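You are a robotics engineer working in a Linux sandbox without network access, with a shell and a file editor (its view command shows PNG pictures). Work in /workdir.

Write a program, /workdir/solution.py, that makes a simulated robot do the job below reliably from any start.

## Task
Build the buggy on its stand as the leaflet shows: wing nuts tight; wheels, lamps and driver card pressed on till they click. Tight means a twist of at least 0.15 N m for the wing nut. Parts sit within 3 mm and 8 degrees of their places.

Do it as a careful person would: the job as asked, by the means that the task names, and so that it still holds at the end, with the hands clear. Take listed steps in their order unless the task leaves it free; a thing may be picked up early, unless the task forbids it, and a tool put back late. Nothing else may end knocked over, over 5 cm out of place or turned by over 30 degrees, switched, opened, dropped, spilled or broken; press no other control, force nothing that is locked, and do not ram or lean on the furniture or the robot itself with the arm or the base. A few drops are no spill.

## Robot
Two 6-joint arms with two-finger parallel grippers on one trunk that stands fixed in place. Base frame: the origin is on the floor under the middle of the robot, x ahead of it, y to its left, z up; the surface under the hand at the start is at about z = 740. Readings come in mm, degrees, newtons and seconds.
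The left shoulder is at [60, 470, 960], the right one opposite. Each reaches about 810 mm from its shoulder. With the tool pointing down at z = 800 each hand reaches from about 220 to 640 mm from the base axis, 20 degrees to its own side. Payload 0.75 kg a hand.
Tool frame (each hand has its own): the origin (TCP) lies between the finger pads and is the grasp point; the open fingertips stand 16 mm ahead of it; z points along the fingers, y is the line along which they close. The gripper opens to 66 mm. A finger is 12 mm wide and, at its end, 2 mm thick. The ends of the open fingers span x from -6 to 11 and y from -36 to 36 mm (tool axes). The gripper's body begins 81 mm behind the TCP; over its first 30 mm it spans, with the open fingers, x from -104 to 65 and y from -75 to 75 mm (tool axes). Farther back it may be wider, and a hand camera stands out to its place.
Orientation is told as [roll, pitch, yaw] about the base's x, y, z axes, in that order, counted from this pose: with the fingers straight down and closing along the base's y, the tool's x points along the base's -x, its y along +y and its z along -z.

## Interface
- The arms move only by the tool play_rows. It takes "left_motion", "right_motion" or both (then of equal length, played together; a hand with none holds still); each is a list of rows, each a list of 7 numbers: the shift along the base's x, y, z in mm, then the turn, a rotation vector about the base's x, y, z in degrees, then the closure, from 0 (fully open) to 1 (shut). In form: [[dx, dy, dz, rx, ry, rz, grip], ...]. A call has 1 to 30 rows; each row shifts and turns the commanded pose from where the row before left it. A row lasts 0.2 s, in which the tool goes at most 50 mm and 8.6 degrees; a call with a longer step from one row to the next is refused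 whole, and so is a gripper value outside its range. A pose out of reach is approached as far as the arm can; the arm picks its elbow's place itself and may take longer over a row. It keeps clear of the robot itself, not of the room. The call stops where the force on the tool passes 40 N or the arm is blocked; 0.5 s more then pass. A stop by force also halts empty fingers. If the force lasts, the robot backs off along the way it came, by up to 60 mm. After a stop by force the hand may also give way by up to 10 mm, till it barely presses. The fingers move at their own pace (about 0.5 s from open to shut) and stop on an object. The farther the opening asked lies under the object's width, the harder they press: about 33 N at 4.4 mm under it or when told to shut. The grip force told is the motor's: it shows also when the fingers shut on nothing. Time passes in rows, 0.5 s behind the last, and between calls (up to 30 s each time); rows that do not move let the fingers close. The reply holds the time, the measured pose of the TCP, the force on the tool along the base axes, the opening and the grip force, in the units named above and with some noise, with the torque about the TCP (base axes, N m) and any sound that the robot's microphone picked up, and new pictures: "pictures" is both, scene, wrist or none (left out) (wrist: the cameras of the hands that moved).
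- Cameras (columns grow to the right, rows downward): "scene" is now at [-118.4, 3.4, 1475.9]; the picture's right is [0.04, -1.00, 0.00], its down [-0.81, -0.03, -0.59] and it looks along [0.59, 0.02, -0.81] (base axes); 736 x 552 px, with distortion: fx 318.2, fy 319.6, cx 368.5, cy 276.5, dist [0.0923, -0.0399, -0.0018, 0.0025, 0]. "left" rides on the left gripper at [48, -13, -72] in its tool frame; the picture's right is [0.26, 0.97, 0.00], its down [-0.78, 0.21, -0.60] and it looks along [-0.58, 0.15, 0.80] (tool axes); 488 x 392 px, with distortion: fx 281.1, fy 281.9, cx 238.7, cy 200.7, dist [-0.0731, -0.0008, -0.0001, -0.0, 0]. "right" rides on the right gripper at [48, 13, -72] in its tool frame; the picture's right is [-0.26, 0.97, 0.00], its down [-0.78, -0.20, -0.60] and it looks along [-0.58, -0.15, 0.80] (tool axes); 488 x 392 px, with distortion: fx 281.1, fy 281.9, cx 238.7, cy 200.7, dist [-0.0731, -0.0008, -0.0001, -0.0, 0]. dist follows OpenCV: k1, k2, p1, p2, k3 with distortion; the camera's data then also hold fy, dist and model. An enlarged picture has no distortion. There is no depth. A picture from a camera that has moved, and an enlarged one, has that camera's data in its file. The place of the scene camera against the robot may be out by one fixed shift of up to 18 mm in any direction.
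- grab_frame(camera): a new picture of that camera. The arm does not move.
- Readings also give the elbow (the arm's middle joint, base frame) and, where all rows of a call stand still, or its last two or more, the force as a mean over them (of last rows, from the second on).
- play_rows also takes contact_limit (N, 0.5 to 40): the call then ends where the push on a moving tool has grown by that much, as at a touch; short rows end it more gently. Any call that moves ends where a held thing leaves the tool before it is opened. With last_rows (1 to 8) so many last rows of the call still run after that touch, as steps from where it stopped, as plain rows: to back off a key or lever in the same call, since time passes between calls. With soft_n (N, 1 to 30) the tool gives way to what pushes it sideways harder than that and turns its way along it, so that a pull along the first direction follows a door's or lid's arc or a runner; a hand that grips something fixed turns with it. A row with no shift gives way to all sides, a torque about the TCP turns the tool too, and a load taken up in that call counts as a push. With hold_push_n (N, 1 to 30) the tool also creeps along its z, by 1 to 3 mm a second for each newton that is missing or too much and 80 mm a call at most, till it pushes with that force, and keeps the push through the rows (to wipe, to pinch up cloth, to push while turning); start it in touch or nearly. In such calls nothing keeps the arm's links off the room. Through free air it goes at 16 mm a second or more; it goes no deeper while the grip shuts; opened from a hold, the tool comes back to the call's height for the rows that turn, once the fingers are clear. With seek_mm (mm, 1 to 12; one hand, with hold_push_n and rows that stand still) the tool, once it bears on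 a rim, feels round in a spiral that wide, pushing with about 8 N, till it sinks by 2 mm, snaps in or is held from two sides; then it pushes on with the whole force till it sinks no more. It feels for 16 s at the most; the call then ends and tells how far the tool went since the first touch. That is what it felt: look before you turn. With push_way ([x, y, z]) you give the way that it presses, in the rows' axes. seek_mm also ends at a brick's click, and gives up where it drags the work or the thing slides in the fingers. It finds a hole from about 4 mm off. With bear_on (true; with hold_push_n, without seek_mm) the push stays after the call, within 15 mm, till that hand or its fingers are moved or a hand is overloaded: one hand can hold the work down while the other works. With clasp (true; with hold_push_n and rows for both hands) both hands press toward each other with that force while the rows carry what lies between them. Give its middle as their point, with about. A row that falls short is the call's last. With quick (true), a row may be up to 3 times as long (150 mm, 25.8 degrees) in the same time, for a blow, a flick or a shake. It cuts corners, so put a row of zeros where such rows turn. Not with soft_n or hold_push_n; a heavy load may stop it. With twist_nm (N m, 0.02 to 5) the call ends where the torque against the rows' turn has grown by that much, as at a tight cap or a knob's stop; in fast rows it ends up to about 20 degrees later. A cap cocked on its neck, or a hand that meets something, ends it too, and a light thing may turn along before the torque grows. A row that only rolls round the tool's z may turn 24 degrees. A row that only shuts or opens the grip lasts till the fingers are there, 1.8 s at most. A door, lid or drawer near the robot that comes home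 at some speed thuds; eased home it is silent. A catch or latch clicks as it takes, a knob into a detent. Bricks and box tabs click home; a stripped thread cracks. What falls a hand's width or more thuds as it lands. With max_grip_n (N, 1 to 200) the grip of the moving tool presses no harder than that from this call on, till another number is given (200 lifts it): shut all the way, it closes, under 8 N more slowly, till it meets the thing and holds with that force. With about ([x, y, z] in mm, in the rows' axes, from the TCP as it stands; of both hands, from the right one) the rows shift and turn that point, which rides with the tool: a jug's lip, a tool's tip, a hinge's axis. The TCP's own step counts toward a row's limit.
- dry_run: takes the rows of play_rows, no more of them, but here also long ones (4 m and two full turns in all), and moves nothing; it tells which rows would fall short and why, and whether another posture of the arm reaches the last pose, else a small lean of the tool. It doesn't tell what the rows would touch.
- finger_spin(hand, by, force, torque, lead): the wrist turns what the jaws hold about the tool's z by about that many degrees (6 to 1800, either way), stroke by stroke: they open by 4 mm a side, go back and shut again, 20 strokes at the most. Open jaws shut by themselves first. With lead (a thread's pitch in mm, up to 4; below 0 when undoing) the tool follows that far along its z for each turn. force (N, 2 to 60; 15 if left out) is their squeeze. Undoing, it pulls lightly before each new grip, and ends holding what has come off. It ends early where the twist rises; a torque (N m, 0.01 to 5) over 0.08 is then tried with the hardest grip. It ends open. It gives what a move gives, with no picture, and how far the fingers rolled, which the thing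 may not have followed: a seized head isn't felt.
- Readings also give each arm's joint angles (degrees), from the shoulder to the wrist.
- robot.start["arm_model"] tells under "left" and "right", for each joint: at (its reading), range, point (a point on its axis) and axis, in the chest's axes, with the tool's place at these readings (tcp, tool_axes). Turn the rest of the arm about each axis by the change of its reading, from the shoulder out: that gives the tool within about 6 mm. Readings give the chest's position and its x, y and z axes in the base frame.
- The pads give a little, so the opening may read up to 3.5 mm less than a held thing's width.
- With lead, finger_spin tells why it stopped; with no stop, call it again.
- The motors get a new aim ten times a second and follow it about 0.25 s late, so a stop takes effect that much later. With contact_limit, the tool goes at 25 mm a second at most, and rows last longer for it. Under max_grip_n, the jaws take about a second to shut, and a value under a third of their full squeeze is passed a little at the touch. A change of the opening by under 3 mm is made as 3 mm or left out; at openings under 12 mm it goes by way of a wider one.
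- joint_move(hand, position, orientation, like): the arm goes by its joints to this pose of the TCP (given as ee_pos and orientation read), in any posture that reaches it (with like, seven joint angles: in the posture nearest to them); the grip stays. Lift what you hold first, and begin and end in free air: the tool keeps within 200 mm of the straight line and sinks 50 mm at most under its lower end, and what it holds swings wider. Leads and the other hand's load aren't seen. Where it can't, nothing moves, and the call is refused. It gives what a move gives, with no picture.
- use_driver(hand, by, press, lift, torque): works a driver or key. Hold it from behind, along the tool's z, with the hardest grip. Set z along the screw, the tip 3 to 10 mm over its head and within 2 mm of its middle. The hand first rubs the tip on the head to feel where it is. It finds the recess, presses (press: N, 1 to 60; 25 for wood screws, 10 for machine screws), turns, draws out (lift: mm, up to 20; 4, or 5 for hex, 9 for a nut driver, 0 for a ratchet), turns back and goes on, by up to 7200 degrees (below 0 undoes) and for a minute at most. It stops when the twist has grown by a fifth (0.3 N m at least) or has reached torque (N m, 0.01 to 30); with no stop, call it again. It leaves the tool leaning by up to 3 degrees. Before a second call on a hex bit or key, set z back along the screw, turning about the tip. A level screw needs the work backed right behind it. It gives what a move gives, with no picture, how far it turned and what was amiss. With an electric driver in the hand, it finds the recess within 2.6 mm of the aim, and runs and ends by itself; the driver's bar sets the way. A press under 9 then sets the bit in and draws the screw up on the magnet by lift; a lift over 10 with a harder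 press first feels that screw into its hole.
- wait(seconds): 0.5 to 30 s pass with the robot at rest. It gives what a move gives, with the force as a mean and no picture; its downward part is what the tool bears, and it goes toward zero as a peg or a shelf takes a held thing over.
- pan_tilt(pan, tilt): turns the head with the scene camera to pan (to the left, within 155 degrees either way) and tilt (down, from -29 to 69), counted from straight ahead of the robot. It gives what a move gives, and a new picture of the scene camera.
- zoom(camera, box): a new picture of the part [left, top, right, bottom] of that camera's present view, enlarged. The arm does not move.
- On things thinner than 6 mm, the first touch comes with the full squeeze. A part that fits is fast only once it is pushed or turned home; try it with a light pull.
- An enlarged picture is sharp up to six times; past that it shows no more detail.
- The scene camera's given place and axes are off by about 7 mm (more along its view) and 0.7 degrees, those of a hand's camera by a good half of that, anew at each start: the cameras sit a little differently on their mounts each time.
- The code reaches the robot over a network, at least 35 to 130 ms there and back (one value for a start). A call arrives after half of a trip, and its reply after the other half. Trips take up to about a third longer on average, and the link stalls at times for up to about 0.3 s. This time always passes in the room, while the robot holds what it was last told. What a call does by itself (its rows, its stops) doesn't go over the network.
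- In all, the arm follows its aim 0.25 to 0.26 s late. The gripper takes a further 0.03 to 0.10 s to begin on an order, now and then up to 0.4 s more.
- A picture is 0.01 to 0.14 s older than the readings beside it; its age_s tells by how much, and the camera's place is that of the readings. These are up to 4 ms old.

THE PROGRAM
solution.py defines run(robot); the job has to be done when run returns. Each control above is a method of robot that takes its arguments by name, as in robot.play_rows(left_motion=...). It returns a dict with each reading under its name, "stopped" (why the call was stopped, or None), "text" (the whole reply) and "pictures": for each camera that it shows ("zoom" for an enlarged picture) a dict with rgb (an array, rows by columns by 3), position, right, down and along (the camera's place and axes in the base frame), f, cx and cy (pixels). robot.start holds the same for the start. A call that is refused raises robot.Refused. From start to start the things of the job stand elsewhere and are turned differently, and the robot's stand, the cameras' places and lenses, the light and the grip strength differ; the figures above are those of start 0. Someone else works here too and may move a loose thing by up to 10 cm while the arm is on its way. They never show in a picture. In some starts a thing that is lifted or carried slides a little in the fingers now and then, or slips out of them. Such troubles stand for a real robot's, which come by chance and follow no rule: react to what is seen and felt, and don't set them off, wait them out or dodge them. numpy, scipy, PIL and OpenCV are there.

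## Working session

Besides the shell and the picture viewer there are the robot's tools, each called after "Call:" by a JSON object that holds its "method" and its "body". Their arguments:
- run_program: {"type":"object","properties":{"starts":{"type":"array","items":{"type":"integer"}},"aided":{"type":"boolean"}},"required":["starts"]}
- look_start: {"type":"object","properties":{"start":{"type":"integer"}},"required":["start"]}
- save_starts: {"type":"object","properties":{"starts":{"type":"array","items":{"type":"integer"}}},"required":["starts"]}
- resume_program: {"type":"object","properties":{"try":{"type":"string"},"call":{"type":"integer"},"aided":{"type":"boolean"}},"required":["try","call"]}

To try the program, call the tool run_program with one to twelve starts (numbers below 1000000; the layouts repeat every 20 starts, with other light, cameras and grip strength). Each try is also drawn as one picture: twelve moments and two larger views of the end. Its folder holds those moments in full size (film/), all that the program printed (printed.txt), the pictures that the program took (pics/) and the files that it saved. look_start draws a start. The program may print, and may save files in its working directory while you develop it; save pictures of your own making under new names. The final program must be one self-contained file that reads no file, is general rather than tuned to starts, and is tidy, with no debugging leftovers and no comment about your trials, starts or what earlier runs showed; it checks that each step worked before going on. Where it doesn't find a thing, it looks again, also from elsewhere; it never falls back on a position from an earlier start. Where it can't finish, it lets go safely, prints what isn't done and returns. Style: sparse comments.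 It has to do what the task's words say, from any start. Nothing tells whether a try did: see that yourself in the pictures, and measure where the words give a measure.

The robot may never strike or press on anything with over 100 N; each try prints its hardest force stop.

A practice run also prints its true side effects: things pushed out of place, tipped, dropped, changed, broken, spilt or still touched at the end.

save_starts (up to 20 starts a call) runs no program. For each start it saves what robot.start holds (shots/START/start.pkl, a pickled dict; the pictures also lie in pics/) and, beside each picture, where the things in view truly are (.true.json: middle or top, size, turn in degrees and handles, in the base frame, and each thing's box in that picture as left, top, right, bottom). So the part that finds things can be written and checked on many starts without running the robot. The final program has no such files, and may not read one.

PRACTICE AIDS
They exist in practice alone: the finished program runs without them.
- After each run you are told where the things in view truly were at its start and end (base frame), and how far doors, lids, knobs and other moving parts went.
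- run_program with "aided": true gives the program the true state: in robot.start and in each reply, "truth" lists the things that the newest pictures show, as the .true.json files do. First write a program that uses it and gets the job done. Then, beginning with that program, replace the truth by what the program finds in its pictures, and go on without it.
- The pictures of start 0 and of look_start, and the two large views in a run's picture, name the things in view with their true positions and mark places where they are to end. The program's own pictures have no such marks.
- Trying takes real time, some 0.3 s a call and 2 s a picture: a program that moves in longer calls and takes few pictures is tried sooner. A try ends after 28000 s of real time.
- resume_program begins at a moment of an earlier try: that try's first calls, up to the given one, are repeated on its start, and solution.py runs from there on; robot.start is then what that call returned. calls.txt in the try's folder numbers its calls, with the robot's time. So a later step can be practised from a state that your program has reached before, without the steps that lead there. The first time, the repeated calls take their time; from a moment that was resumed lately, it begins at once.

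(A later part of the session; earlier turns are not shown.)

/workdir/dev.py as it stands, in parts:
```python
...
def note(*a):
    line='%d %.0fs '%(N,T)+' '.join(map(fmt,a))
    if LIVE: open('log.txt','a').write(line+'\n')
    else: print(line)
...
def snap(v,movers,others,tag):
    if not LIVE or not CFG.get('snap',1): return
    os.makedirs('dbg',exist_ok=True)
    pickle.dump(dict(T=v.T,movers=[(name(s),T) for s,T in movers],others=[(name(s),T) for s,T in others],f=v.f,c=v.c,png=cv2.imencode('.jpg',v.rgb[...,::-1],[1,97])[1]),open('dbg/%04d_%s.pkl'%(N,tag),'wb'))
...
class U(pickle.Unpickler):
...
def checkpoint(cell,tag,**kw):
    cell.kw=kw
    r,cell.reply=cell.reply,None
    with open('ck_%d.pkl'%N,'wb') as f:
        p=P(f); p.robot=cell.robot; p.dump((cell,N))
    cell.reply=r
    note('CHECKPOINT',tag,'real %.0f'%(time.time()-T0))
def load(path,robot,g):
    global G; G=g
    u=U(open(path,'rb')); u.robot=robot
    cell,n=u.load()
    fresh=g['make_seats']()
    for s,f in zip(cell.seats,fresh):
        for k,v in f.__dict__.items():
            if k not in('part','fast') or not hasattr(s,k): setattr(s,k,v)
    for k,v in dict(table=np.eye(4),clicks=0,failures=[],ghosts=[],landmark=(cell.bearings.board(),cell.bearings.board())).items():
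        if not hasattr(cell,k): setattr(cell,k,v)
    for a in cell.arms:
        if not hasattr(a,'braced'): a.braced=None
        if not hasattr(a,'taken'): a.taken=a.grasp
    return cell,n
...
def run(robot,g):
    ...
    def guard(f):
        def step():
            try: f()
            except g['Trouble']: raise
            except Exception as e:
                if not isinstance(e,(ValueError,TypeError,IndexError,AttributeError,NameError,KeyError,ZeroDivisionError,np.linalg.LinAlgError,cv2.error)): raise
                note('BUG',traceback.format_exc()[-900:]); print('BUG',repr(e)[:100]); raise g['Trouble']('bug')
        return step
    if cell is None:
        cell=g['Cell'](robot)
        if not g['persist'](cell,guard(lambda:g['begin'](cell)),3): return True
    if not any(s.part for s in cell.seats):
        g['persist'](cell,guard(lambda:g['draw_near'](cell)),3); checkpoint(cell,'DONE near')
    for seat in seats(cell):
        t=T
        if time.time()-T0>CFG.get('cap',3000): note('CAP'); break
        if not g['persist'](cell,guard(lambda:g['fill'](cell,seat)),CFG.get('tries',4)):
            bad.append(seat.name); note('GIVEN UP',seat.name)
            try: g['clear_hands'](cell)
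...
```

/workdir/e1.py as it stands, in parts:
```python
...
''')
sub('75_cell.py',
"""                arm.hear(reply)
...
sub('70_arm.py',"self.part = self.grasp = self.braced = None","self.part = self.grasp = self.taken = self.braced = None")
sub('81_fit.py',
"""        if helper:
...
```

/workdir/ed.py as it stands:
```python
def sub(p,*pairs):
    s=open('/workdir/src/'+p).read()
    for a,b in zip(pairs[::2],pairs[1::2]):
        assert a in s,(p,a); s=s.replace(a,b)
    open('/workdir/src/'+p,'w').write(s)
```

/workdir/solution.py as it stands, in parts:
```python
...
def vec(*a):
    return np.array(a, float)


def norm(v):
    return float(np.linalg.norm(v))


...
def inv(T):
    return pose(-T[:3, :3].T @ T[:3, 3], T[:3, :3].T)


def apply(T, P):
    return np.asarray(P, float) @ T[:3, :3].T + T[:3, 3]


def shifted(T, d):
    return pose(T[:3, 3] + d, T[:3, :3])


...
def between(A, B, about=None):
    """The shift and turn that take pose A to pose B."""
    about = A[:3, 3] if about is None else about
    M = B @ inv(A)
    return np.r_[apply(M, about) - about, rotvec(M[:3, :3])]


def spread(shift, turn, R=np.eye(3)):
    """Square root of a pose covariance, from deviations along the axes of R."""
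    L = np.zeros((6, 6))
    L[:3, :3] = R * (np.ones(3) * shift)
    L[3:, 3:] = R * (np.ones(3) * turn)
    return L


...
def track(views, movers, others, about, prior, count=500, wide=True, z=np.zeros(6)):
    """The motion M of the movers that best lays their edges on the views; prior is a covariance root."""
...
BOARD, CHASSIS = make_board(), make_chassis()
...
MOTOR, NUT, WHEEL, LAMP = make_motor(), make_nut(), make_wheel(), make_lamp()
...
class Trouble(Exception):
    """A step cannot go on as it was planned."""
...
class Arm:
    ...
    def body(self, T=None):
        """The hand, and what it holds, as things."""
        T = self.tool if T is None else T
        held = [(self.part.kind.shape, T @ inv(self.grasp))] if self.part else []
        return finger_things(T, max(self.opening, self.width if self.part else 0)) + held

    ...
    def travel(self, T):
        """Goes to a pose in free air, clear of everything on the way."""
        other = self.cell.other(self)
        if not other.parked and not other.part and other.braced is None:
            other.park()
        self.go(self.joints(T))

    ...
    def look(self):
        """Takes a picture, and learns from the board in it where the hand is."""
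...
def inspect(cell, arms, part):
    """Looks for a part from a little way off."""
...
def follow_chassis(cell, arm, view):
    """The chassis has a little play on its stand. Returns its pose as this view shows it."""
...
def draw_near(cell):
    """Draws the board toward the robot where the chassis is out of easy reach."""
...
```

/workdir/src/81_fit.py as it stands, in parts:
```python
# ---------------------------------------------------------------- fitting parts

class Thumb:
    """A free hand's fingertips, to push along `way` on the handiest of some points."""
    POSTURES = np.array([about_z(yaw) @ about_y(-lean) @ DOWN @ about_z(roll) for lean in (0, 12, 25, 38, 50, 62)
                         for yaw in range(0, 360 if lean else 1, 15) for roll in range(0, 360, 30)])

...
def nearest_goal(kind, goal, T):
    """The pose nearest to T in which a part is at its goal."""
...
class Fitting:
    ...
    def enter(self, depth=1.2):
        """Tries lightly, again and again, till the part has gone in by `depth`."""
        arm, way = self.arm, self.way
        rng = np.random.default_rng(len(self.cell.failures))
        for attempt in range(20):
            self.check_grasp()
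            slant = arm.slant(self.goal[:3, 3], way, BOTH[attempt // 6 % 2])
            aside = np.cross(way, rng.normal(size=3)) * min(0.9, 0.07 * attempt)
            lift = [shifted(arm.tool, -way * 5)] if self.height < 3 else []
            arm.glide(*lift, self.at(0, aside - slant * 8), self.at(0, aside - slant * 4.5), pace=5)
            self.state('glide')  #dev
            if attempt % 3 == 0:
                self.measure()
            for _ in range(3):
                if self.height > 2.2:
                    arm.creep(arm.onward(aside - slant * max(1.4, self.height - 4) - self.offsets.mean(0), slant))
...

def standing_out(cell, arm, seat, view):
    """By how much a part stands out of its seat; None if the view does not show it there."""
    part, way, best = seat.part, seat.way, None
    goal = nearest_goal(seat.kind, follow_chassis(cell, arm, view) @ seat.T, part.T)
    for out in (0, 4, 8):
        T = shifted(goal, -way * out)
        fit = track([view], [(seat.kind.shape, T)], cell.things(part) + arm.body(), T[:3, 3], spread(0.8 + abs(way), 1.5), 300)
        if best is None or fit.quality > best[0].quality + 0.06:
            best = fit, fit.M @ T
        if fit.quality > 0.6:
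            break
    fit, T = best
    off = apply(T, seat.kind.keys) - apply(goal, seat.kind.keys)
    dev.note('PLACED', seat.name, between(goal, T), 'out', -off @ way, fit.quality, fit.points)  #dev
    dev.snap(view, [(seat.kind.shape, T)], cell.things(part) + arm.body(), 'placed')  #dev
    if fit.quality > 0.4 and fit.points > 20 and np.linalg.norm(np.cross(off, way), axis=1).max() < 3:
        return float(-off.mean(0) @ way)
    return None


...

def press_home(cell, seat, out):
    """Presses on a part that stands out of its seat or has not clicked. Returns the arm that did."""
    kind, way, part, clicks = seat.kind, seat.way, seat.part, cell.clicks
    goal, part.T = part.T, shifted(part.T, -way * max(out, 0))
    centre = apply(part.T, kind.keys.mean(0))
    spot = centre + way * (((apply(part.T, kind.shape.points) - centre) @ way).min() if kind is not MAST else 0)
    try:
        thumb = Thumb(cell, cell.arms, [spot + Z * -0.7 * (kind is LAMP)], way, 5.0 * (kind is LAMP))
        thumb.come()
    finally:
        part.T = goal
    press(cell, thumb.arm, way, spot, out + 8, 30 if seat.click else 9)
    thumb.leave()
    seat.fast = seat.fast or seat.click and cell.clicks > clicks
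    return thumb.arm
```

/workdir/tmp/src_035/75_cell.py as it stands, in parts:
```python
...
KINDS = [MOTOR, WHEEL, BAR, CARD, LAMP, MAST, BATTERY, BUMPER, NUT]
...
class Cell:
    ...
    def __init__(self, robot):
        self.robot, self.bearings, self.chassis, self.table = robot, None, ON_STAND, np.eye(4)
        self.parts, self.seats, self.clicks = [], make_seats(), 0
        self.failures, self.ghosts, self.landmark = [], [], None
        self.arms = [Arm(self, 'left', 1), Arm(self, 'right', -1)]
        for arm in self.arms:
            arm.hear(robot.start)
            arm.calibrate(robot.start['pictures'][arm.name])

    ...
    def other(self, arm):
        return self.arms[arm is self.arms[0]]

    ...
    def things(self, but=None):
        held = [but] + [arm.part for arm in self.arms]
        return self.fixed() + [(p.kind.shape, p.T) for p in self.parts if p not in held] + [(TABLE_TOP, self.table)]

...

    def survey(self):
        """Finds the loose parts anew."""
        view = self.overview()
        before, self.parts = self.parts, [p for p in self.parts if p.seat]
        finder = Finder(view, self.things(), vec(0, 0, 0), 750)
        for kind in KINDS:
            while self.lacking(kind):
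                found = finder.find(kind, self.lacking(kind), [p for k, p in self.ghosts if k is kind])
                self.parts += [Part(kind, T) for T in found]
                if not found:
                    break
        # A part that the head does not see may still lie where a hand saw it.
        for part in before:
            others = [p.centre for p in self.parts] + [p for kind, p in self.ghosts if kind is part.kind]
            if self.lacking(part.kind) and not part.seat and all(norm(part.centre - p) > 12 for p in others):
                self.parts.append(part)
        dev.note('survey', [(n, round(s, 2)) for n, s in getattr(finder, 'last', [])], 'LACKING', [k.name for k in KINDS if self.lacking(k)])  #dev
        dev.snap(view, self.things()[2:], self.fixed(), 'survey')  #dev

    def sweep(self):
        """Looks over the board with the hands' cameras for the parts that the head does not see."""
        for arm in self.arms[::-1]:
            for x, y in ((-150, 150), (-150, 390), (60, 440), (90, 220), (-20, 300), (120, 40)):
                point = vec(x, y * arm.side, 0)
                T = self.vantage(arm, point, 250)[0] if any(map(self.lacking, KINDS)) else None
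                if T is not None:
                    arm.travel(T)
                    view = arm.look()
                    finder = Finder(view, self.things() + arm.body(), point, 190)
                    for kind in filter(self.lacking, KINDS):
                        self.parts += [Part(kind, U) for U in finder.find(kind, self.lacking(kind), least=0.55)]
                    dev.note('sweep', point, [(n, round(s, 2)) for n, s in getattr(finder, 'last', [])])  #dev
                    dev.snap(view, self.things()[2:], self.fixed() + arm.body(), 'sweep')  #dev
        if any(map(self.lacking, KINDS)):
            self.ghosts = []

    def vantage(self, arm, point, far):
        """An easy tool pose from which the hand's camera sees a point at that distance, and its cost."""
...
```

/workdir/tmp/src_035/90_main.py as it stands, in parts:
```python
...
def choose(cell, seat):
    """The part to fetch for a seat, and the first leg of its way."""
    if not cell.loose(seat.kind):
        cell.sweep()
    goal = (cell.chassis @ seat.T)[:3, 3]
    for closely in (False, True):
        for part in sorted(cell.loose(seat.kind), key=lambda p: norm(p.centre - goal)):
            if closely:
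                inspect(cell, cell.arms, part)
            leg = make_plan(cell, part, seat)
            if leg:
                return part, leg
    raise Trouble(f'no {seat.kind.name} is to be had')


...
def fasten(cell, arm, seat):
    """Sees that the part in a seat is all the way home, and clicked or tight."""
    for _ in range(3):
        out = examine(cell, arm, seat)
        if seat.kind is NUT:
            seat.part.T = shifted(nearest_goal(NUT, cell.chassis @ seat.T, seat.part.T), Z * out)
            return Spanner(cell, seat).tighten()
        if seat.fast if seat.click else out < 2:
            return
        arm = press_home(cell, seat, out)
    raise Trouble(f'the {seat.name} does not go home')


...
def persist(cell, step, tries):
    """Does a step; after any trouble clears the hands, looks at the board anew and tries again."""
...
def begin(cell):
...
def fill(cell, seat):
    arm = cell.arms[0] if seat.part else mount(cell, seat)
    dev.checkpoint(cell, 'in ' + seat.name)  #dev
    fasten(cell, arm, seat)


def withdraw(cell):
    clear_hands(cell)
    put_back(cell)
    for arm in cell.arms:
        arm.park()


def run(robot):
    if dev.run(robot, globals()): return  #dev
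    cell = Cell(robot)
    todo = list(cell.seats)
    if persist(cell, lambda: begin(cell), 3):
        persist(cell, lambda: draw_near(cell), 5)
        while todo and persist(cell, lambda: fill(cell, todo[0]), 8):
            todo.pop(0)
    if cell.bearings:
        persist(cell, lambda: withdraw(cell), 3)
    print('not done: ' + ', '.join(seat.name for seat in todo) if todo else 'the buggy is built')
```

```bash
cd /workdir; cat > /tmp/e2.py <<'E'
from ed import sub
s=open('src/81_fit.py').read()
a=s.index('def standing_out'); b=s.index('def press_home')
s=s[:a]+'''def standing_out(cell, arm, seat):
    """Looks at a part in its seat. Returns how well it is seen, and by how much it stands out."""
    part, way, view, found = seat.part, seat.way, arm.look(), []
    goal = nearest_goal(seat.kind, follow_chassis(cell, arm, view) @ seat.T, part.T)
    for height in np.arange(0, seat.travel + 3, 4):
        T = shifted(goal, -way * height)
        fit = track([view], [(seat.kind.shape, T)], cell.things(part) + arm.body(), T[:3, 3], spread(0.8 + abs(way), 1.5), 300)
        off = apply(fit.M @ T, seat.kind.outline) - apply(goal, seat.kind.outline)
        out = float((-off @ way).mean() + (-off @ way).max()) / 2
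        dev.note('PLACED', seat.name, between(goal, fit.M @ T), 'out', out, fit.quality, fit.points)  #dev
        if fit.quality > 0.38 and fit.points > 20 and norm(np.cross(off.mean(0), way)) < 2.5 and out > -3.5:
            found.append((fit.quality - 0.06 * (height > 0), out))
            if fit.quality > 0.6:
                break
    dev.snap(view, [(seat.kind.shape, shifted(goal, -way * max(found, default=(0, 0))[1]))], cell.things(part) + arm.body(), 'placed')  #dev
    return max(found, default=(0, 0))


def examine(cell, arm, seat):
    """By how much a part stands out of its seat, seen from where the hand is and if need be from elsewhere."""
    part, home = seat.part, seat.travel if seat.kind is NUT else HOME
    seen = [standing_out(cell, arm, seat)]
    for arm in (arm, cell.other(arm)):
        if not any(quality > 0.48 and out < home for quality, out in seen):
            T = cell.vantage(arm, part.centre, 170)[0]
            if T is not None:
                arm.travel(T)
                seen.append(standing_out(cell, arm, seat))
    quality, out = max(seen, key=lambda s: s[0] - 0.1 * (s[1] > home))
    if not quality or out > max(home, seat.travel - 2):
        part.T, part.seat, seat.part, seat.fast = shifted(part.T, -seat.way * out), None, None, False
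        raise Trouble(f'the {seat.name} is not in its seat')
    return out


'''+s[b:]
s=s.replace('''# ---------------------------------------------------------------- fitting parts
''','''# ---------------------------------------------------------------- fitting parts

# A part that seems to stand out of its seat by less than this is home.
HOME = 2.8

''')
open('src/81_fit.py','w').write(s)
sub('90_main.py','if seat.fast if seat.click else out < 2:','if seat.fast if seat.click else out < HOME:',
'''    cell.sweep()
    dev.checkpoint(cell, 'start')  #dev
''','''    cell.sweep()
    dev.checkpoint(cell, 'start')  #dev
    if any(map(cell.lacking, KINDS)):
        raise Trouble('not all parts are found')
''',
'''    if persist(cell, lambda: begin(cell), 3):
        persist(cell, lambda: draw_near(cell), 5)
        while todo and persist(cell, lambda: fill(cell, todo[0]), 8):
            todo.pop(0)
    if cell.bearings:
        persist(cell, lambda: withdraw(cell), 3)
''','''    persist(cell, lambda: begin(cell), 3)
    if cell.bearings:
        persist(cell, lambda: draw_near(cell), 5)
        while todo and persist(cell, lambda: fill(cell, todo[0]), 8):
            todo.pop(0)
        persist(cell, lambda: withdraw(cell), 3)
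''')
sub('75_cell.py',
'''        before, self.parts = self.parts, [p for p in self.parts if p.seat]
''','''        before, self.parts = self.parts, [p for p in self.parts if p.seat or self.perched(p)]
''',
'''    def survey(self):''','''    def perched(self, part):
        """Whether a part is thought to lie on the chassis, where the head cannot tell it."""
        over = (abs(apply(inv(self.chassis), part.centre)[:2]) < CHASSIS.hi[:2]).all()
        return over and all(norm(part.centre - p) > 12 for kind, p in self.ghosts if kind is part.kind)

    def survey(self):''',
'''                point = vec(x, y * arm.side, 0)
''','''                point = vec(x, y * arm.side, 0) + self.rng.uniform(-25, 25, 3) * (1, 1, 0)
''',
'''        self.failures, self.ghosts, self.landmark = [], [], None
''','''        self.failures, self.ghosts, self.landmark, self.rng = [], [], None, np.random.default_rng(0)
''')
sub('81_fit.py','''        rng = np.random.default_rng(len(self.cell.failures))
''','','aside = np.cross(way, rng.normal(size=3))','aside = np.cross(way, self.cell.rng.normal(size=3))')
s=open('dev.py').read()
s=s.replace("dict(table=np.eye(4),","dict(rng=np.random.default_rng(0),table=np.eye(4),").replace("if not g['persist'](cell,guard(lambda:g['begin'](cell)),3): return True","g['persist'](cell,guard(lambda:g['begin'](cell)),3)")
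open('dev.py','w').write(s)
E
PYTHONPATH=. python /tmp/e2.py; python build.py bad=1 tries=4 cap=3900; python -m pyflakes solution.py 2>/dev/null | head; cat > /tmp/t.py <<'E'
from lib import *
import lib,inspect
print(inspect.getsource(lib)[:2500])
E
cp /tmp/t.py t61.py; ./r t61.py
```

```text
built {'bad': 1, 'tries': 4, 'cap': 3900} 2503
import glob,os,sys
sys.path.insert(0,'/workdir')
import dev
for _f in sorted(glob.glob('/workdir/src/*.py')):
    exec(compile(open(_f).read(),_f,'exec'))
import pickle
from tools_m import montage
np.set_printoptions(precision=2,suppress=True,linewidth=170)
def overlay(v,movers,others=(),scale=1,count=1500):
    im=cv2.resize(v.rgb[...,::-1],None,fx=scale,fy=scale,interpolation=cv2.INTER_CUBIC)
    e=Edges(v,list(movers),list(others),4,count)
    if e.n:
        met=(e.score*np.exp(-.5*(e.offset/1.5)**2)).max(1)
        for p,m in zip(e.uv,met):
            cv2.circle(im,tuple(int(round(((x+.5)*scale-.5)*16)) for x in p),12,(0,255,0) if m>.4 else (0,0,255),-1,cv2.LINE_AA,4)
    return im
def render(v,things):
    uv=np.stack(np.meshgrid(np.arange(v.w),np.arange(v.h)),-1).reshape(-1,2).astype(float)
    return cast(things,v.T[:3,3],v.rays(uv))[1].reshape(v.h,v.w,3).astype(np.uint8)[...,::-1].copy()
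def ortho(v,x0,x1,y0,y1,z,s):
    xs=np.arange(x1,x0,-1/s);ys=np.arange(y1,y0,-1/s)
    P=np.stack(np.broadcast_arrays(xs[:,None],ys[None,:],z),-1).astype(float)
    uv=v.project(P)[0].astype(np.float32)
    return cv2.remap(v.rgb[...,::-1],uv[...,0],uv[...,1],cv2.INTER_CUBIC)
def lastrun(s=None):
    return sorted(glob.glob('/workdir/runs/*_start%s'%('*' if s is None else s)))[-1]
def loadpic(f):
    import json
    d=json.load(open(f[:-4]+'.json')); d['rgb']=cv2.imread(f)[...,::-1].copy(); return d

def loadsnap(f):
    d=pickle.load(open(f,'rb'))
    v=View(dict(rgb=cv2.imdecode(d['png'],1)[...,::-1],f=d['f'],cx=d['c'][0],cy=d['c'][1]),d['T'])
    return v,[(eval(n),T) for n,T in d['movers']],[(eval(n),T) for n,T in d['others']]
def moves(run):
    out=[]
    with open(glob.glob('/workdir/runs/'+run+'*')[0]+'/moves.pkl','rb') as f:
        while True:
            try: m=pickle.load(f)
            except EOFError: return out
            m['qa']=inverse(m['side'],m['aims'])[0]; J=forward(m['side'],m['after'])[1]
            m['tau']=-(J[:3].T@m['F']/RAD/1000+J[3:].T@m['M']); m['gap']=m['qa'][-1]-m['after']; out.append(m)
def scatter(series,w=460,h=300,title=''):
    im=np.full((h,w,3),255,np.uint8); from plot import COL
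    xs=np.concatenate([s[0] for s in series]);ys=np.concatenate([s[1] for s in series])
    x0,x1,y0,y1=*np.percentile(xs,(.3,99.7)),*np.percentile(ys,(.3,99.7))
    def ticks(a,b):
        st=10**np.floor(np.log10((b-a)/2+1e-9)); st*=5 if (b-a)/st>14 else 2 if (b-a)/st>7 else 1
        return np.arange(np.ceil(a/st)*st,b,st)
    fx=lambda x:35+(
```

```bash
cd /workdir; cp -r src tmp/src_036
```

```text
(no output)
```

Call:
{"method": "run_program", "body": {"starts": [21,38,33,26]}}

```text
start 21: the program ran to its end; ended at 1380 s after 936 calls; force stops 0; side effects: none; picture: runs/036_start21/film.png
truly, at the start (base frame, mm): yellow drive motor middle [405.0, 282.0, 760.0], turned 0.0 degrees; yellow drive motor middle [534.0, 282.0, 760.0], turned -180.0 degrees; yellow drive motor middle [406.0, -182.0, 760.0], turned 0.0 degrees; yellow drive motor middle [535.0, -182.0, 760.0], turned -180.0 degrees; teal clamp bar middle [457.0, 390.0, 760.0], turned -90.0 degrees; teal clamp bar middle [509.0, 390.0, 760.0], turned -90.0 degrees; grey bumper middle [587.0, 430.0, 755.0], turned 60.0 degrees; block battery middle [523.0, -239.0, 773.0], turned -138.0 degrees; flag mast middle [580.0, -303.0, 801.0], turned -90.0 degrees; red wheel middle [363.0, 184.0, 775.0], turned 0.0 degrees; red wheel middle [453.0, 184.0, 775.0], turned -180.0 degrees; red wheel middle [364.0, -84.0, 775.0], turned 0.0 degrees; red wheel middle [454.0, -84.0, 775.0], turned -180.0 degrees; wing nut middle [417.0, 364.0, 755.0], turned 101.0 degrees; amber lamp middle [296.0, -242.0, 756.0], turned 127.0 degrees; wing nut middle [476.0, 305.0, 755.0], turned 109.0 degrees
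truly, at the end (base frame, mm): yellow drive motor middle [450.0, 92.0, 781.0], turned 2.0 degrees; yellow drive motor middle [533.0, 95.0, 781.0], turned -178.0 degrees; yellow drive motor middle [452.0, 14.0, 781.0], turned 2.0 degrees; yellow drive motor middle [535.0, 16.0, 781.0], turned -178.0 degrees; teal clamp bar middle [437.0, 52.0, 795.0], turned -90.0 degrees; teal clamp bar middle [548.0, 57.0, 795.0], turned -90.0 degrees; grey bumper middle [398.0, 51.0, 776.0], turned 91.0 degrees; block battery middle [507.0, 55.0, 794.0], turned -88.0 degrees; flag mast middle [596.0, 57.0, 822.0], turned 3.0 degrees; red wheel middle [429.0, 108.0, 781.0], turned 2.0 degrees; red wheel middle [553.0, 112.0, 781.0], turned -178.0 degrees; red wheel middle [432.0, -4.0, 781.0], turned 2.0 degrees; red wheel middle [556.0, 0.0, 781.0], turned -178.0 degrees; wing nut middle [437.0, 52.0, 806.0], turned 20.0 degrees; amber lamp middle [399.0, 21.0, 791.0], turned -170.0 degrees; wing nut middle [547.0, 56.0, 806.0], turned -99.0 degrees
trouble: the battery does not go in
given up: [] sim 1380 real 2649

start 38: the program ran to its end; ended at 1828 s after 1019 calls; force stops 0; side effects: none; picture: runs/036_start38/film.png
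truly, at the start (base frame, mm): yellow drive motor middle [455.0, 332.0, 760.0], turned 0.0 degrees; yellow drive motor middle [584.0, 332.0, 760.0], turned -180.0 degrees; yellow drive motor middle [456.0, -132.0, 760.0], turned 0.0 degrees; yellow drive motor middle [585.0, -132.0, 760.0], turned -180.0 degrees; teal clamp bar middle [507.0, 440.0, 760.0], turned -90.0 degrees; teal clamp bar middle [559.0, 440.0, 760.0], turned -90.0 degrees; grey bumper middle [331.0, 424.0, 746.0], turned 89.0 degrees; block battery middle [568.0, -256.0, 773.0], turned 92.0 degrees; flag mast middle [630.0, -253.0, 801.0], turned -90.0 degrees; red wheel middle [413.0, 234.0, 775.0], turned 0.0 degrees; red wheel middle [503.0, 234.0, 775.0], turned -180.0 degrees; red wheel middle [413.0, -34.0, 775.0], turned 0.0 degrees; red wheel middle [503.0, -34.0, 775.0], turned -180.0 degrees; wing nut middle [424.0, 458.0, 755.0], turned 40.0 degrees; amber lamp middle [378.0, 72.0, 756.0], turned 167.0 degrees; wing nut middle [449.0, 386.0, 755.0], turned -69.0 degrees
truly, at the end (base frame, mm): yellow drive motor middle [384.0, 140.0, 783.0], turned 6.0 degrees; yellow drive motor middle [466.0, 149.0, 781.0], turned -174.0 degrees; yellow drive motor middle [391.0, 62.0, 786.0], turned 6.0 degrees; yellow drive motor middle [474.0, 70.0, 784.0], turned -174.0 degrees; teal clamp bar middle [374.0, 100.0, 798.0], turned 95.0 degrees; teal clamp bar middle [484.0, 112.0, 796.0], turned -86.0 degrees; grey bumper middle [335.0, 96.0, 781.0], turned 96.0 degrees; block battery middle [443.0, 108.0, 796.0], turned -84.0 degrees; flag mast middle [596.0, 86.0, 750.0], turned -36.0 degrees; red wheel middle [362.0, 155.0, 783.0], turned 6.0 degrees; red wheel middle [485.0, 167.0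, 780.0], turned -174.0 degrees; red wheel middle [372.0, 43.0, 787.0], turned 6.0 degrees; red wheel middle [496.0, 56.0, 784.0], turned -174.0 degrees; wing nut middle [374.0, 101.0, 809.0], turned -31.0 degrees; amber lamp middle [332.0, 126.0, 795.0], turned -107.0 degrees; wing nut middle [484.0, 112.0, 807.0], turned -93.0 degrees
trouble: the driver card was not caught
trouble: the flag mast is not where it was
trouble: the flag mast is not in its seat
trouble: the flag mast is not where it was
trouble: no flag mast is to be had
trouble: there is no way to take hold of the stand
trouble: there is no way to take hold of the stand
given up: ['flag mast'] sim 1827 real 3559

start 33: the program ran to its end; ended at 1374 s after 925 calls; force stops 0; side effects: none; picture: runs/036_start33/film.png
truly, at the start (base frame, mm): yellow drive motor middle [455.0, 232.0, 760.0], turned 0.0 degrees; yellow drive motor middle [585.0, 232.0, 760.0], turned 180.0 degrees; yellow drive motor middle [455.0, -232.0, 760.0], turned 0.0 degrees; yellow drive motor middle [585.0, -232.0, 760.0], turned -180.0 degrees; teal clamp bar middle [507.0, 340.0, 760.0], turned -90.0 degrees; teal clamp bar middle [559.0, 340.0, 760.0], turned -90.0 degrees; grey bumper middle [366.0, 319.0, 755.0], turned 116.0 degrees; block battery middle [508.0, -374.0, 773.0], turned -41.0 degrees; flag mast middle [630.0, -353.0, 801.0], turned -90.0 degrees; red wheel middle [413.0, 134.0, 775.0], turned 0.0 degrees; red wheel middle [503.0, 134.0, 775.0], turned -180.0 degrees; red wheel middle [413.0, -134.0, 775.0], turned 0.0 degrees; red wheel middle [503.0, -134.0, 775.0], turned 180.0 degrees; wing nut middle [445.0, 353.0, 755.0], turned -35.0 degrees; amber lamp middle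 [696.0, -411.0, 747.0], turned 69.0 degrees; amber lamp middle [364.0, -196.0, 756.0], turned -171.0 degrees
truly, at the end (base frame, mm): yellow drive motor middle [380.0, 40.0, 781.0], turned -3.0 degrees; yellow drive motor middle [463.0, 36.0, 781.0], turned 177.0 degrees; yellow drive motor middle [375.0, -39.0, 781.0], turned -3.0 degrees; yellow drive motor middle [458.0, -43.0, 781.0], turned 177.0 degrees; teal clamp bar middle [364.0, 2.0, 795.0], turned -94.0 degrees; teal clamp bar middle [473.0, -4.0, 795.0], turned -95.0 degrees; grey bumper middle [325.0, 3.0, 776.0], turned 87.0 degrees; block battery middle [434.0, -2.0, 794.0], turned 87.0 degrees; flag mast middle [523.0, -7.0, 822.0], turned -3.0 degrees; red wheel middle [360.0, 58.0, 781.0], turned -3.0 degrees; red wheel middle [484.0, 51.0, 781.0], turned 177.0 degrees; red wheel middle [354.0, -54.0, 781.0], turned -3.0 degrees; red wheel middle [477.0, -61.0, 781.0], turned 177.0 degrees; wing nut middle [474.0, -4.0, 806.0], turned -98.0 degrees; amber lamp middle [323.0, -27.0, 791.0], turned -168.0 degrees; wing nut middle [364.0, 1.0, 806.0], turned -35.0 degrees
trouble: there is no way to take hold of the stand
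trouble: there is no way to take hold of the stand
given up: [] sim 1373 real 2667

start 26: the program ran to its end; ended at 1481 s after 993 calls; force stops 0; side effects: none; picture: runs/036_start26/film.png
truly, at the start (base frame, mm): yellow drive motor middle [505.0, 332.0, 760.0], turned 0.0 degrees; yellow drive motor middle [634.0, 332.0, 760.0], turned -180.0 degrees; yellow drive motor middle [506.0, -132.0, 760.0], turned 0.0 degrees; yellow drive motor middle [635.0, -132.0, 760.0], turned -180.0 degrees; teal clamp bar middle [557.0, 440.0, 760.0], turned -90.0 degrees; teal clamp bar middle [609.0, 440.0, 760.0], turned -90.0 degrees; grey bumper middle [739.0, 434.0, 754.0], turned 46.0 degrees; block battery middle [553.0, -174.0, 773.0], turned 176.0 degrees; flag mast middle [680.0, -253.0, 801.0], turned -90.0 degrees; red wheel middle [463.0, 234.0, 775.0], turned 0.0 degrees; red wheel middle [553.0, 234.0, 775.0], turned -180.0 degrees; red wheel middle [463.0, -34.0, 775.0], turned 0.0 degrees; red wheel middle [553.0, -34.0, 775.0], turned -180.0 degrees; wing nut middle [459.0, 396.0, 755.0], turned 161.0 degrees; amber lamp middle [401.0, -196.0, 756.0], turned -180.0 degrees; wing nut middle [524.0, 374.0, 755.0], turned -9.0 degrees
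truly, at the end (base frame, mm): yellow drive motor middle [536.0, 130.0, 781.0], turned 2.0 degrees; yellow drive motor middle [619.0, 133.0, 781.0], turned -178.0 degrees; yellow drive motor middle [538.0, 51.0, 781.0], turned 2.0 degrees; yellow drive motor middle [621.0, 54.0, 781.0], turned -178.0 degrees; teal clamp bar middle [523.0, 90.0, 795.0], turned 91.0 degrees; teal clamp bar middle [633.0, 94.0, 795.0], turned -89.0 degrees; grey bumper middle [485.0, 88.0, 776.0], turned 92.0 degrees; block battery middle [593.0, 92.0, 794.0], turned -87.0 degrees; flag mast middle [682.0, 96.0, 822.0], turned 4.0 degrees; red wheel middle [515.0, 146.0, 781.0], turned 2.0 degrees; red wheel middle [639.0, 150.0, 781.0], turned -178.0 degrees; red wheel middle [518.0, 34.0, 781.0], turned 2.0 degrees; red wheel middle [642.0, 38.0, 781.0], turned -178.0 degrees; wing nut middle [524.0, 90.0, 806.0], turned -33.0 degrees; amber lamp middle [484.0, 118.0, 791.0], turned -121.0 degrees; wing nut middle [634.0, 94.0, 806.0], turned -85.0 degrees
given up: [] sim 1481 real 2821
```

```bash
cd /workdir; for r in runs/036_*; do echo == $r; grep -E "DONE|TROUBLE|ENTERED|TIGHT|BUG|GIVEN|SLID|STOP|spanner|slide" $r/log.txt | sed -e 's/CHECKPOINT //' -e 's/stopped in //' -e 's/; the commanded.*//' | cut -c1-110 | awk '/ENTERED/{e=e" "$NF; next} /DONE/{print $0" pecks"e; e=""; next} {print}'; done
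```

```text
== runs/036_start21
18 44s DONE near real 88 pecks
40 73s DONE rear left motor took 29 real 139 pecks 0
67 107s DONE rear right motor took 34 real 192 pecks 0
90 139s DONE front left motor took 32 real 235 pecks 0
112 170s DONE front right motor took 31 real 275 pecks 0
134 200s DONE rear clamp bar took 30 real 323 pecks 0
158 228s DONE front clamp bar took 28 real 369 pecks 1
181 262s spanner left lean 16
277 471s STOP row 20 (left hand): the torque grew by the amount asked
297 492s TIGHT 0.42 0.08
297 492s DONE rear wing nut took 264 real 863 pecks 0
337 558s spanner left lean 0
412 731s STOP row 26 (left hand): the torque grew by the amount asked
429 749s STOP row 1 (left hand): the held thing left the tool
438 759s STOP row 9 (left hand): the torque grew by the amount asked
456 778s TIGHT 0.45 -0.07
456 778s DONE front wing nut took 286 real 1398 pecks 0
507 826s DONE rear left wheel took 47 real 1534 pecks 0
558 879s DONE rear right wheel took 53 real 1681 pecks 0
600 922s DONE front left wheel took 43 real 1787 pecks 0
639 961s DONE front right wheel took 40 real 1886 pecks 0
666 996s DONE bumper took 35 real 1945 pecks 0
708 1070s DONE left lamp took 75 real 2073 pecks 0
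751 1141s DONE right lamp took 71 real 2175 pecks 0
779 1178s DONE driver card took 36 real 2227 pecks 0
866 1268s TROUBLE the battery does not go in
877 1283s BOARD SLID [7.2 3.9 0.1 0.0 0.0 0.2]
907 1335s DONE battery took 157 real 2558 pecks 0
934 1372s DONE flag mast took 38 real 2640 pecks 0
== runs/036_start26
34 81s slide [-140.0 0.0 0.0] left 1.76 lean 26.00 56 [-0.8 0.0 0.6]
51 111s BOARD SLID [-138.9 1.8 -0.8 0.0 0.0 0.0]
56 116s BOARD SLID [1.5 3.2 -0.7 -0.0 0.1 2.5]
63 137s DONE near real 267 pecks
95 172s DONE rear left motor took 35 real 321 pecks 3
142 234s DONE rear right motor took 62 real 416 pecks 1
163 259s DONE front left motor took 25 real 458 pecks 0
199 304s DONE front right motor took 45 real 528 pecks 4
225 338s DONE rear clamp bar took 34 real 595 pecks 1
247 364s DONE front clamp bar took 26 real 650 pecks 0
273 401s spanner left lean 0
362 596s STOP row 18 (left hand): the torque grew by the amount asked
383 618s TIGHT 0.34 -0.32
383 618s DONE rear wing nut took 254 real 1108 pecks 1
409 659s spanner left lean 0
487 844s STOP row 18 (left hand): the torque grew by the amount asked
507 864s TIGHT 0.37 -0.01
507 864s DONE front wing nut took 245 real 1549 pecks 0
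551 906s DONE rear left wheel took 42 real 1666 pecks 0
595 955s DONE rear right wheel took 50 real 1783 pecks 0
670 1041s DONE front left wheel took 86 real 1982 pecks 0
719 1096s DONE front right wheel took 55 real 2094 pecks 1
747 1140s DONE bumper took 44 real 2146 pecks 0
779 1179s DONE left lamp took 39 real 2204 pecks 1
846 1268s DONE right lamp took 89 real 2362 pecks 1
890 1338s DONE driver card took 71 real 2505 pecks 1
939 1400s DONE battery took 61 real 2648 pecks 6
973 1444s DONE flag mast took 45 real 2737 pecks 1
973 1444s slide [129.0 -11.4 0.0] left 1.25 lean 30.00 56 [-0.8 0.0 0.6]
986 1472s BOARD SLID [130.3 -9.9 0.6 0.0 0.0 0.0]
991 1477s BOARD SLID [0.5 -4.1 1.0 0.0 -0.1 -1.8]
== runs/036_start33
15 36s slide [-110.1 0.0 0.0] right 1.76 lean 26.00 56 [-0.8 0.0 0.6]
32 68s BOARD SLID [-119.1 4.8 1.1 0.0 0.0 0.0]
37 73s BOARD SLID [0.8 -3.9 -0.7 -0.0 0.1 -3.1]
44 99s DONE near real 222 pecks
81 140s DONE rear left motor took 42 real 280 pecks 3
104 170s DONE rear right motor took 30 real 324 pecks 0
129 205s DONE front left motor took 35 real 378 pecks 1
183 265s DONE front right motor took 59 real 477 pecks 9
213 301s DONE rear clamp bar took 36 real 547 pecks 3
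246 337s DONE front clamp bar took 37 real 624 pecks 3
274 380s spanner right lean 9
370 602s STOP row 29 (right hand): the held thing left the tool
371 603s STOP stopped (right hand): the held thing left the tool
402 637s STOP row 10 (right hand): the torque grew by the amount asked
432 667s TIGHT 0.38 -0.11
432 667s DONE rear wing nut took 329 real 1205 pecks 2
460 710s spanner left lean 0
548 922s STOP row 18 (left hand): the torque grew by the amount asked
549 922s STOP stopped (left hand): the held thing left the tool
567 940s TIGHT 0.39 -0.07
567 940s DONE front wing nut took 274 real 1711 pecks 1
619 992s DONE rear left wheel took 51 real 1830 pecks 2
664 1039s DONE rear right wheel took 47 real 1953 pecks 0
710 1085s DONE front left wheel took 46 real 2063 pecks 0
751 1127s DONE front right wheel took 42 real 2151 pecks 0
774 1156s DONE bumper took 29 real 2192 pecks 0
805 1214s DONE left lamp took 58 real 2290 pecks 0
843 1259s DONE right lamp took 45 real 2395 pecks 2
868 1304s DONE driver card took 46 real 2504 pecks 0
895 1336s DONE battery took 32 real 2581 pecks 2
919 1364s DONE flag mast took 27 real 2646 pecks 2
919 1364s TROUBLE there is no way to take hold of the stand
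925 1373s TROUBLE there is no way to take hold of the stand
== runs/036_start38
42 113s slide [-104.8 0.0 0.0] left 1.76 lean 26.00 56 [-0.8 0.0 0.6]
54 135s BOARD SLID [-105.7 3.4 0.6 0.0 0.0 0.0]
59 140s BOARD SLID [0.4 3.9 -0.6 0.0 0.0 2.3]
66 163s DONE near real 320 pecks
88 188s DONE rear left motor took 26 real 360 pecks 0
129 246s DONE rear right motor took 58 real 449 pecks 0
156 278s DONE front left motor took 32 real 499 pecks 1
178 304s DONE front right motor took 26 real 540 pecks 0
200 333s DONE rear clamp bar took 30 real 597 pecks 0
222 363s DONE front clamp bar took 29 real 657 pecks 0
246 396s spanner left lean 0
331 587s STOP row 19 (left hand): the torque grew by the amount asked
365 624s TIGHT 0.41 -0.09
365 624s DONE rear wing nut took 261 real 1147 pecks 0
403 689s spanner left lean 0
468 876s STOP row 22 (left hand): the torque grew by the amount asked
486 895s TIGHT 0.42 0.47
486 895s DONE front wing nut took 272 real 1698 pecks 0
532 940s DONE rear left wheel took 44 real 1817 pecks 1
579 994s DONE rear right wheel took 54 real 1959 pecks 1
619 1037s DONE front left wheel took 44 real 2066 pecks 0
669 1085s DONE front right wheel took 48 real 2171 pecks 1
699 1124s DONE bumper took 39 real 2224 pecks 0
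740 1198s DONE left lamp took 74 real 2366 pecks 0
786 1275s DONE right lamp took 77 real 2533 pecks 0
805 1337s TROUBLE the driver card was not caught
855 1425s DONE driver card took 150 real 2855 pecks 0
899 1495s DONE battery took 70 real 2961 pecks 1
904 1513s TROUBLE the flag mast is not where it was
974 1734s TROUBLE the flag mast is not in its seat
983 1750s TROUBLE the flag mast is not where it was
1014 1819s TROUBLE no flag mast is to be had
1014 1819s GIVEN UP flag mast
1014 1819s DONE flag mast took 325 real 3546 pecks 4
1014 1819s TROUBLE there is no way to take hold of the stand
1019 1827s TROUBLE there is no way to take hold of the stand
```

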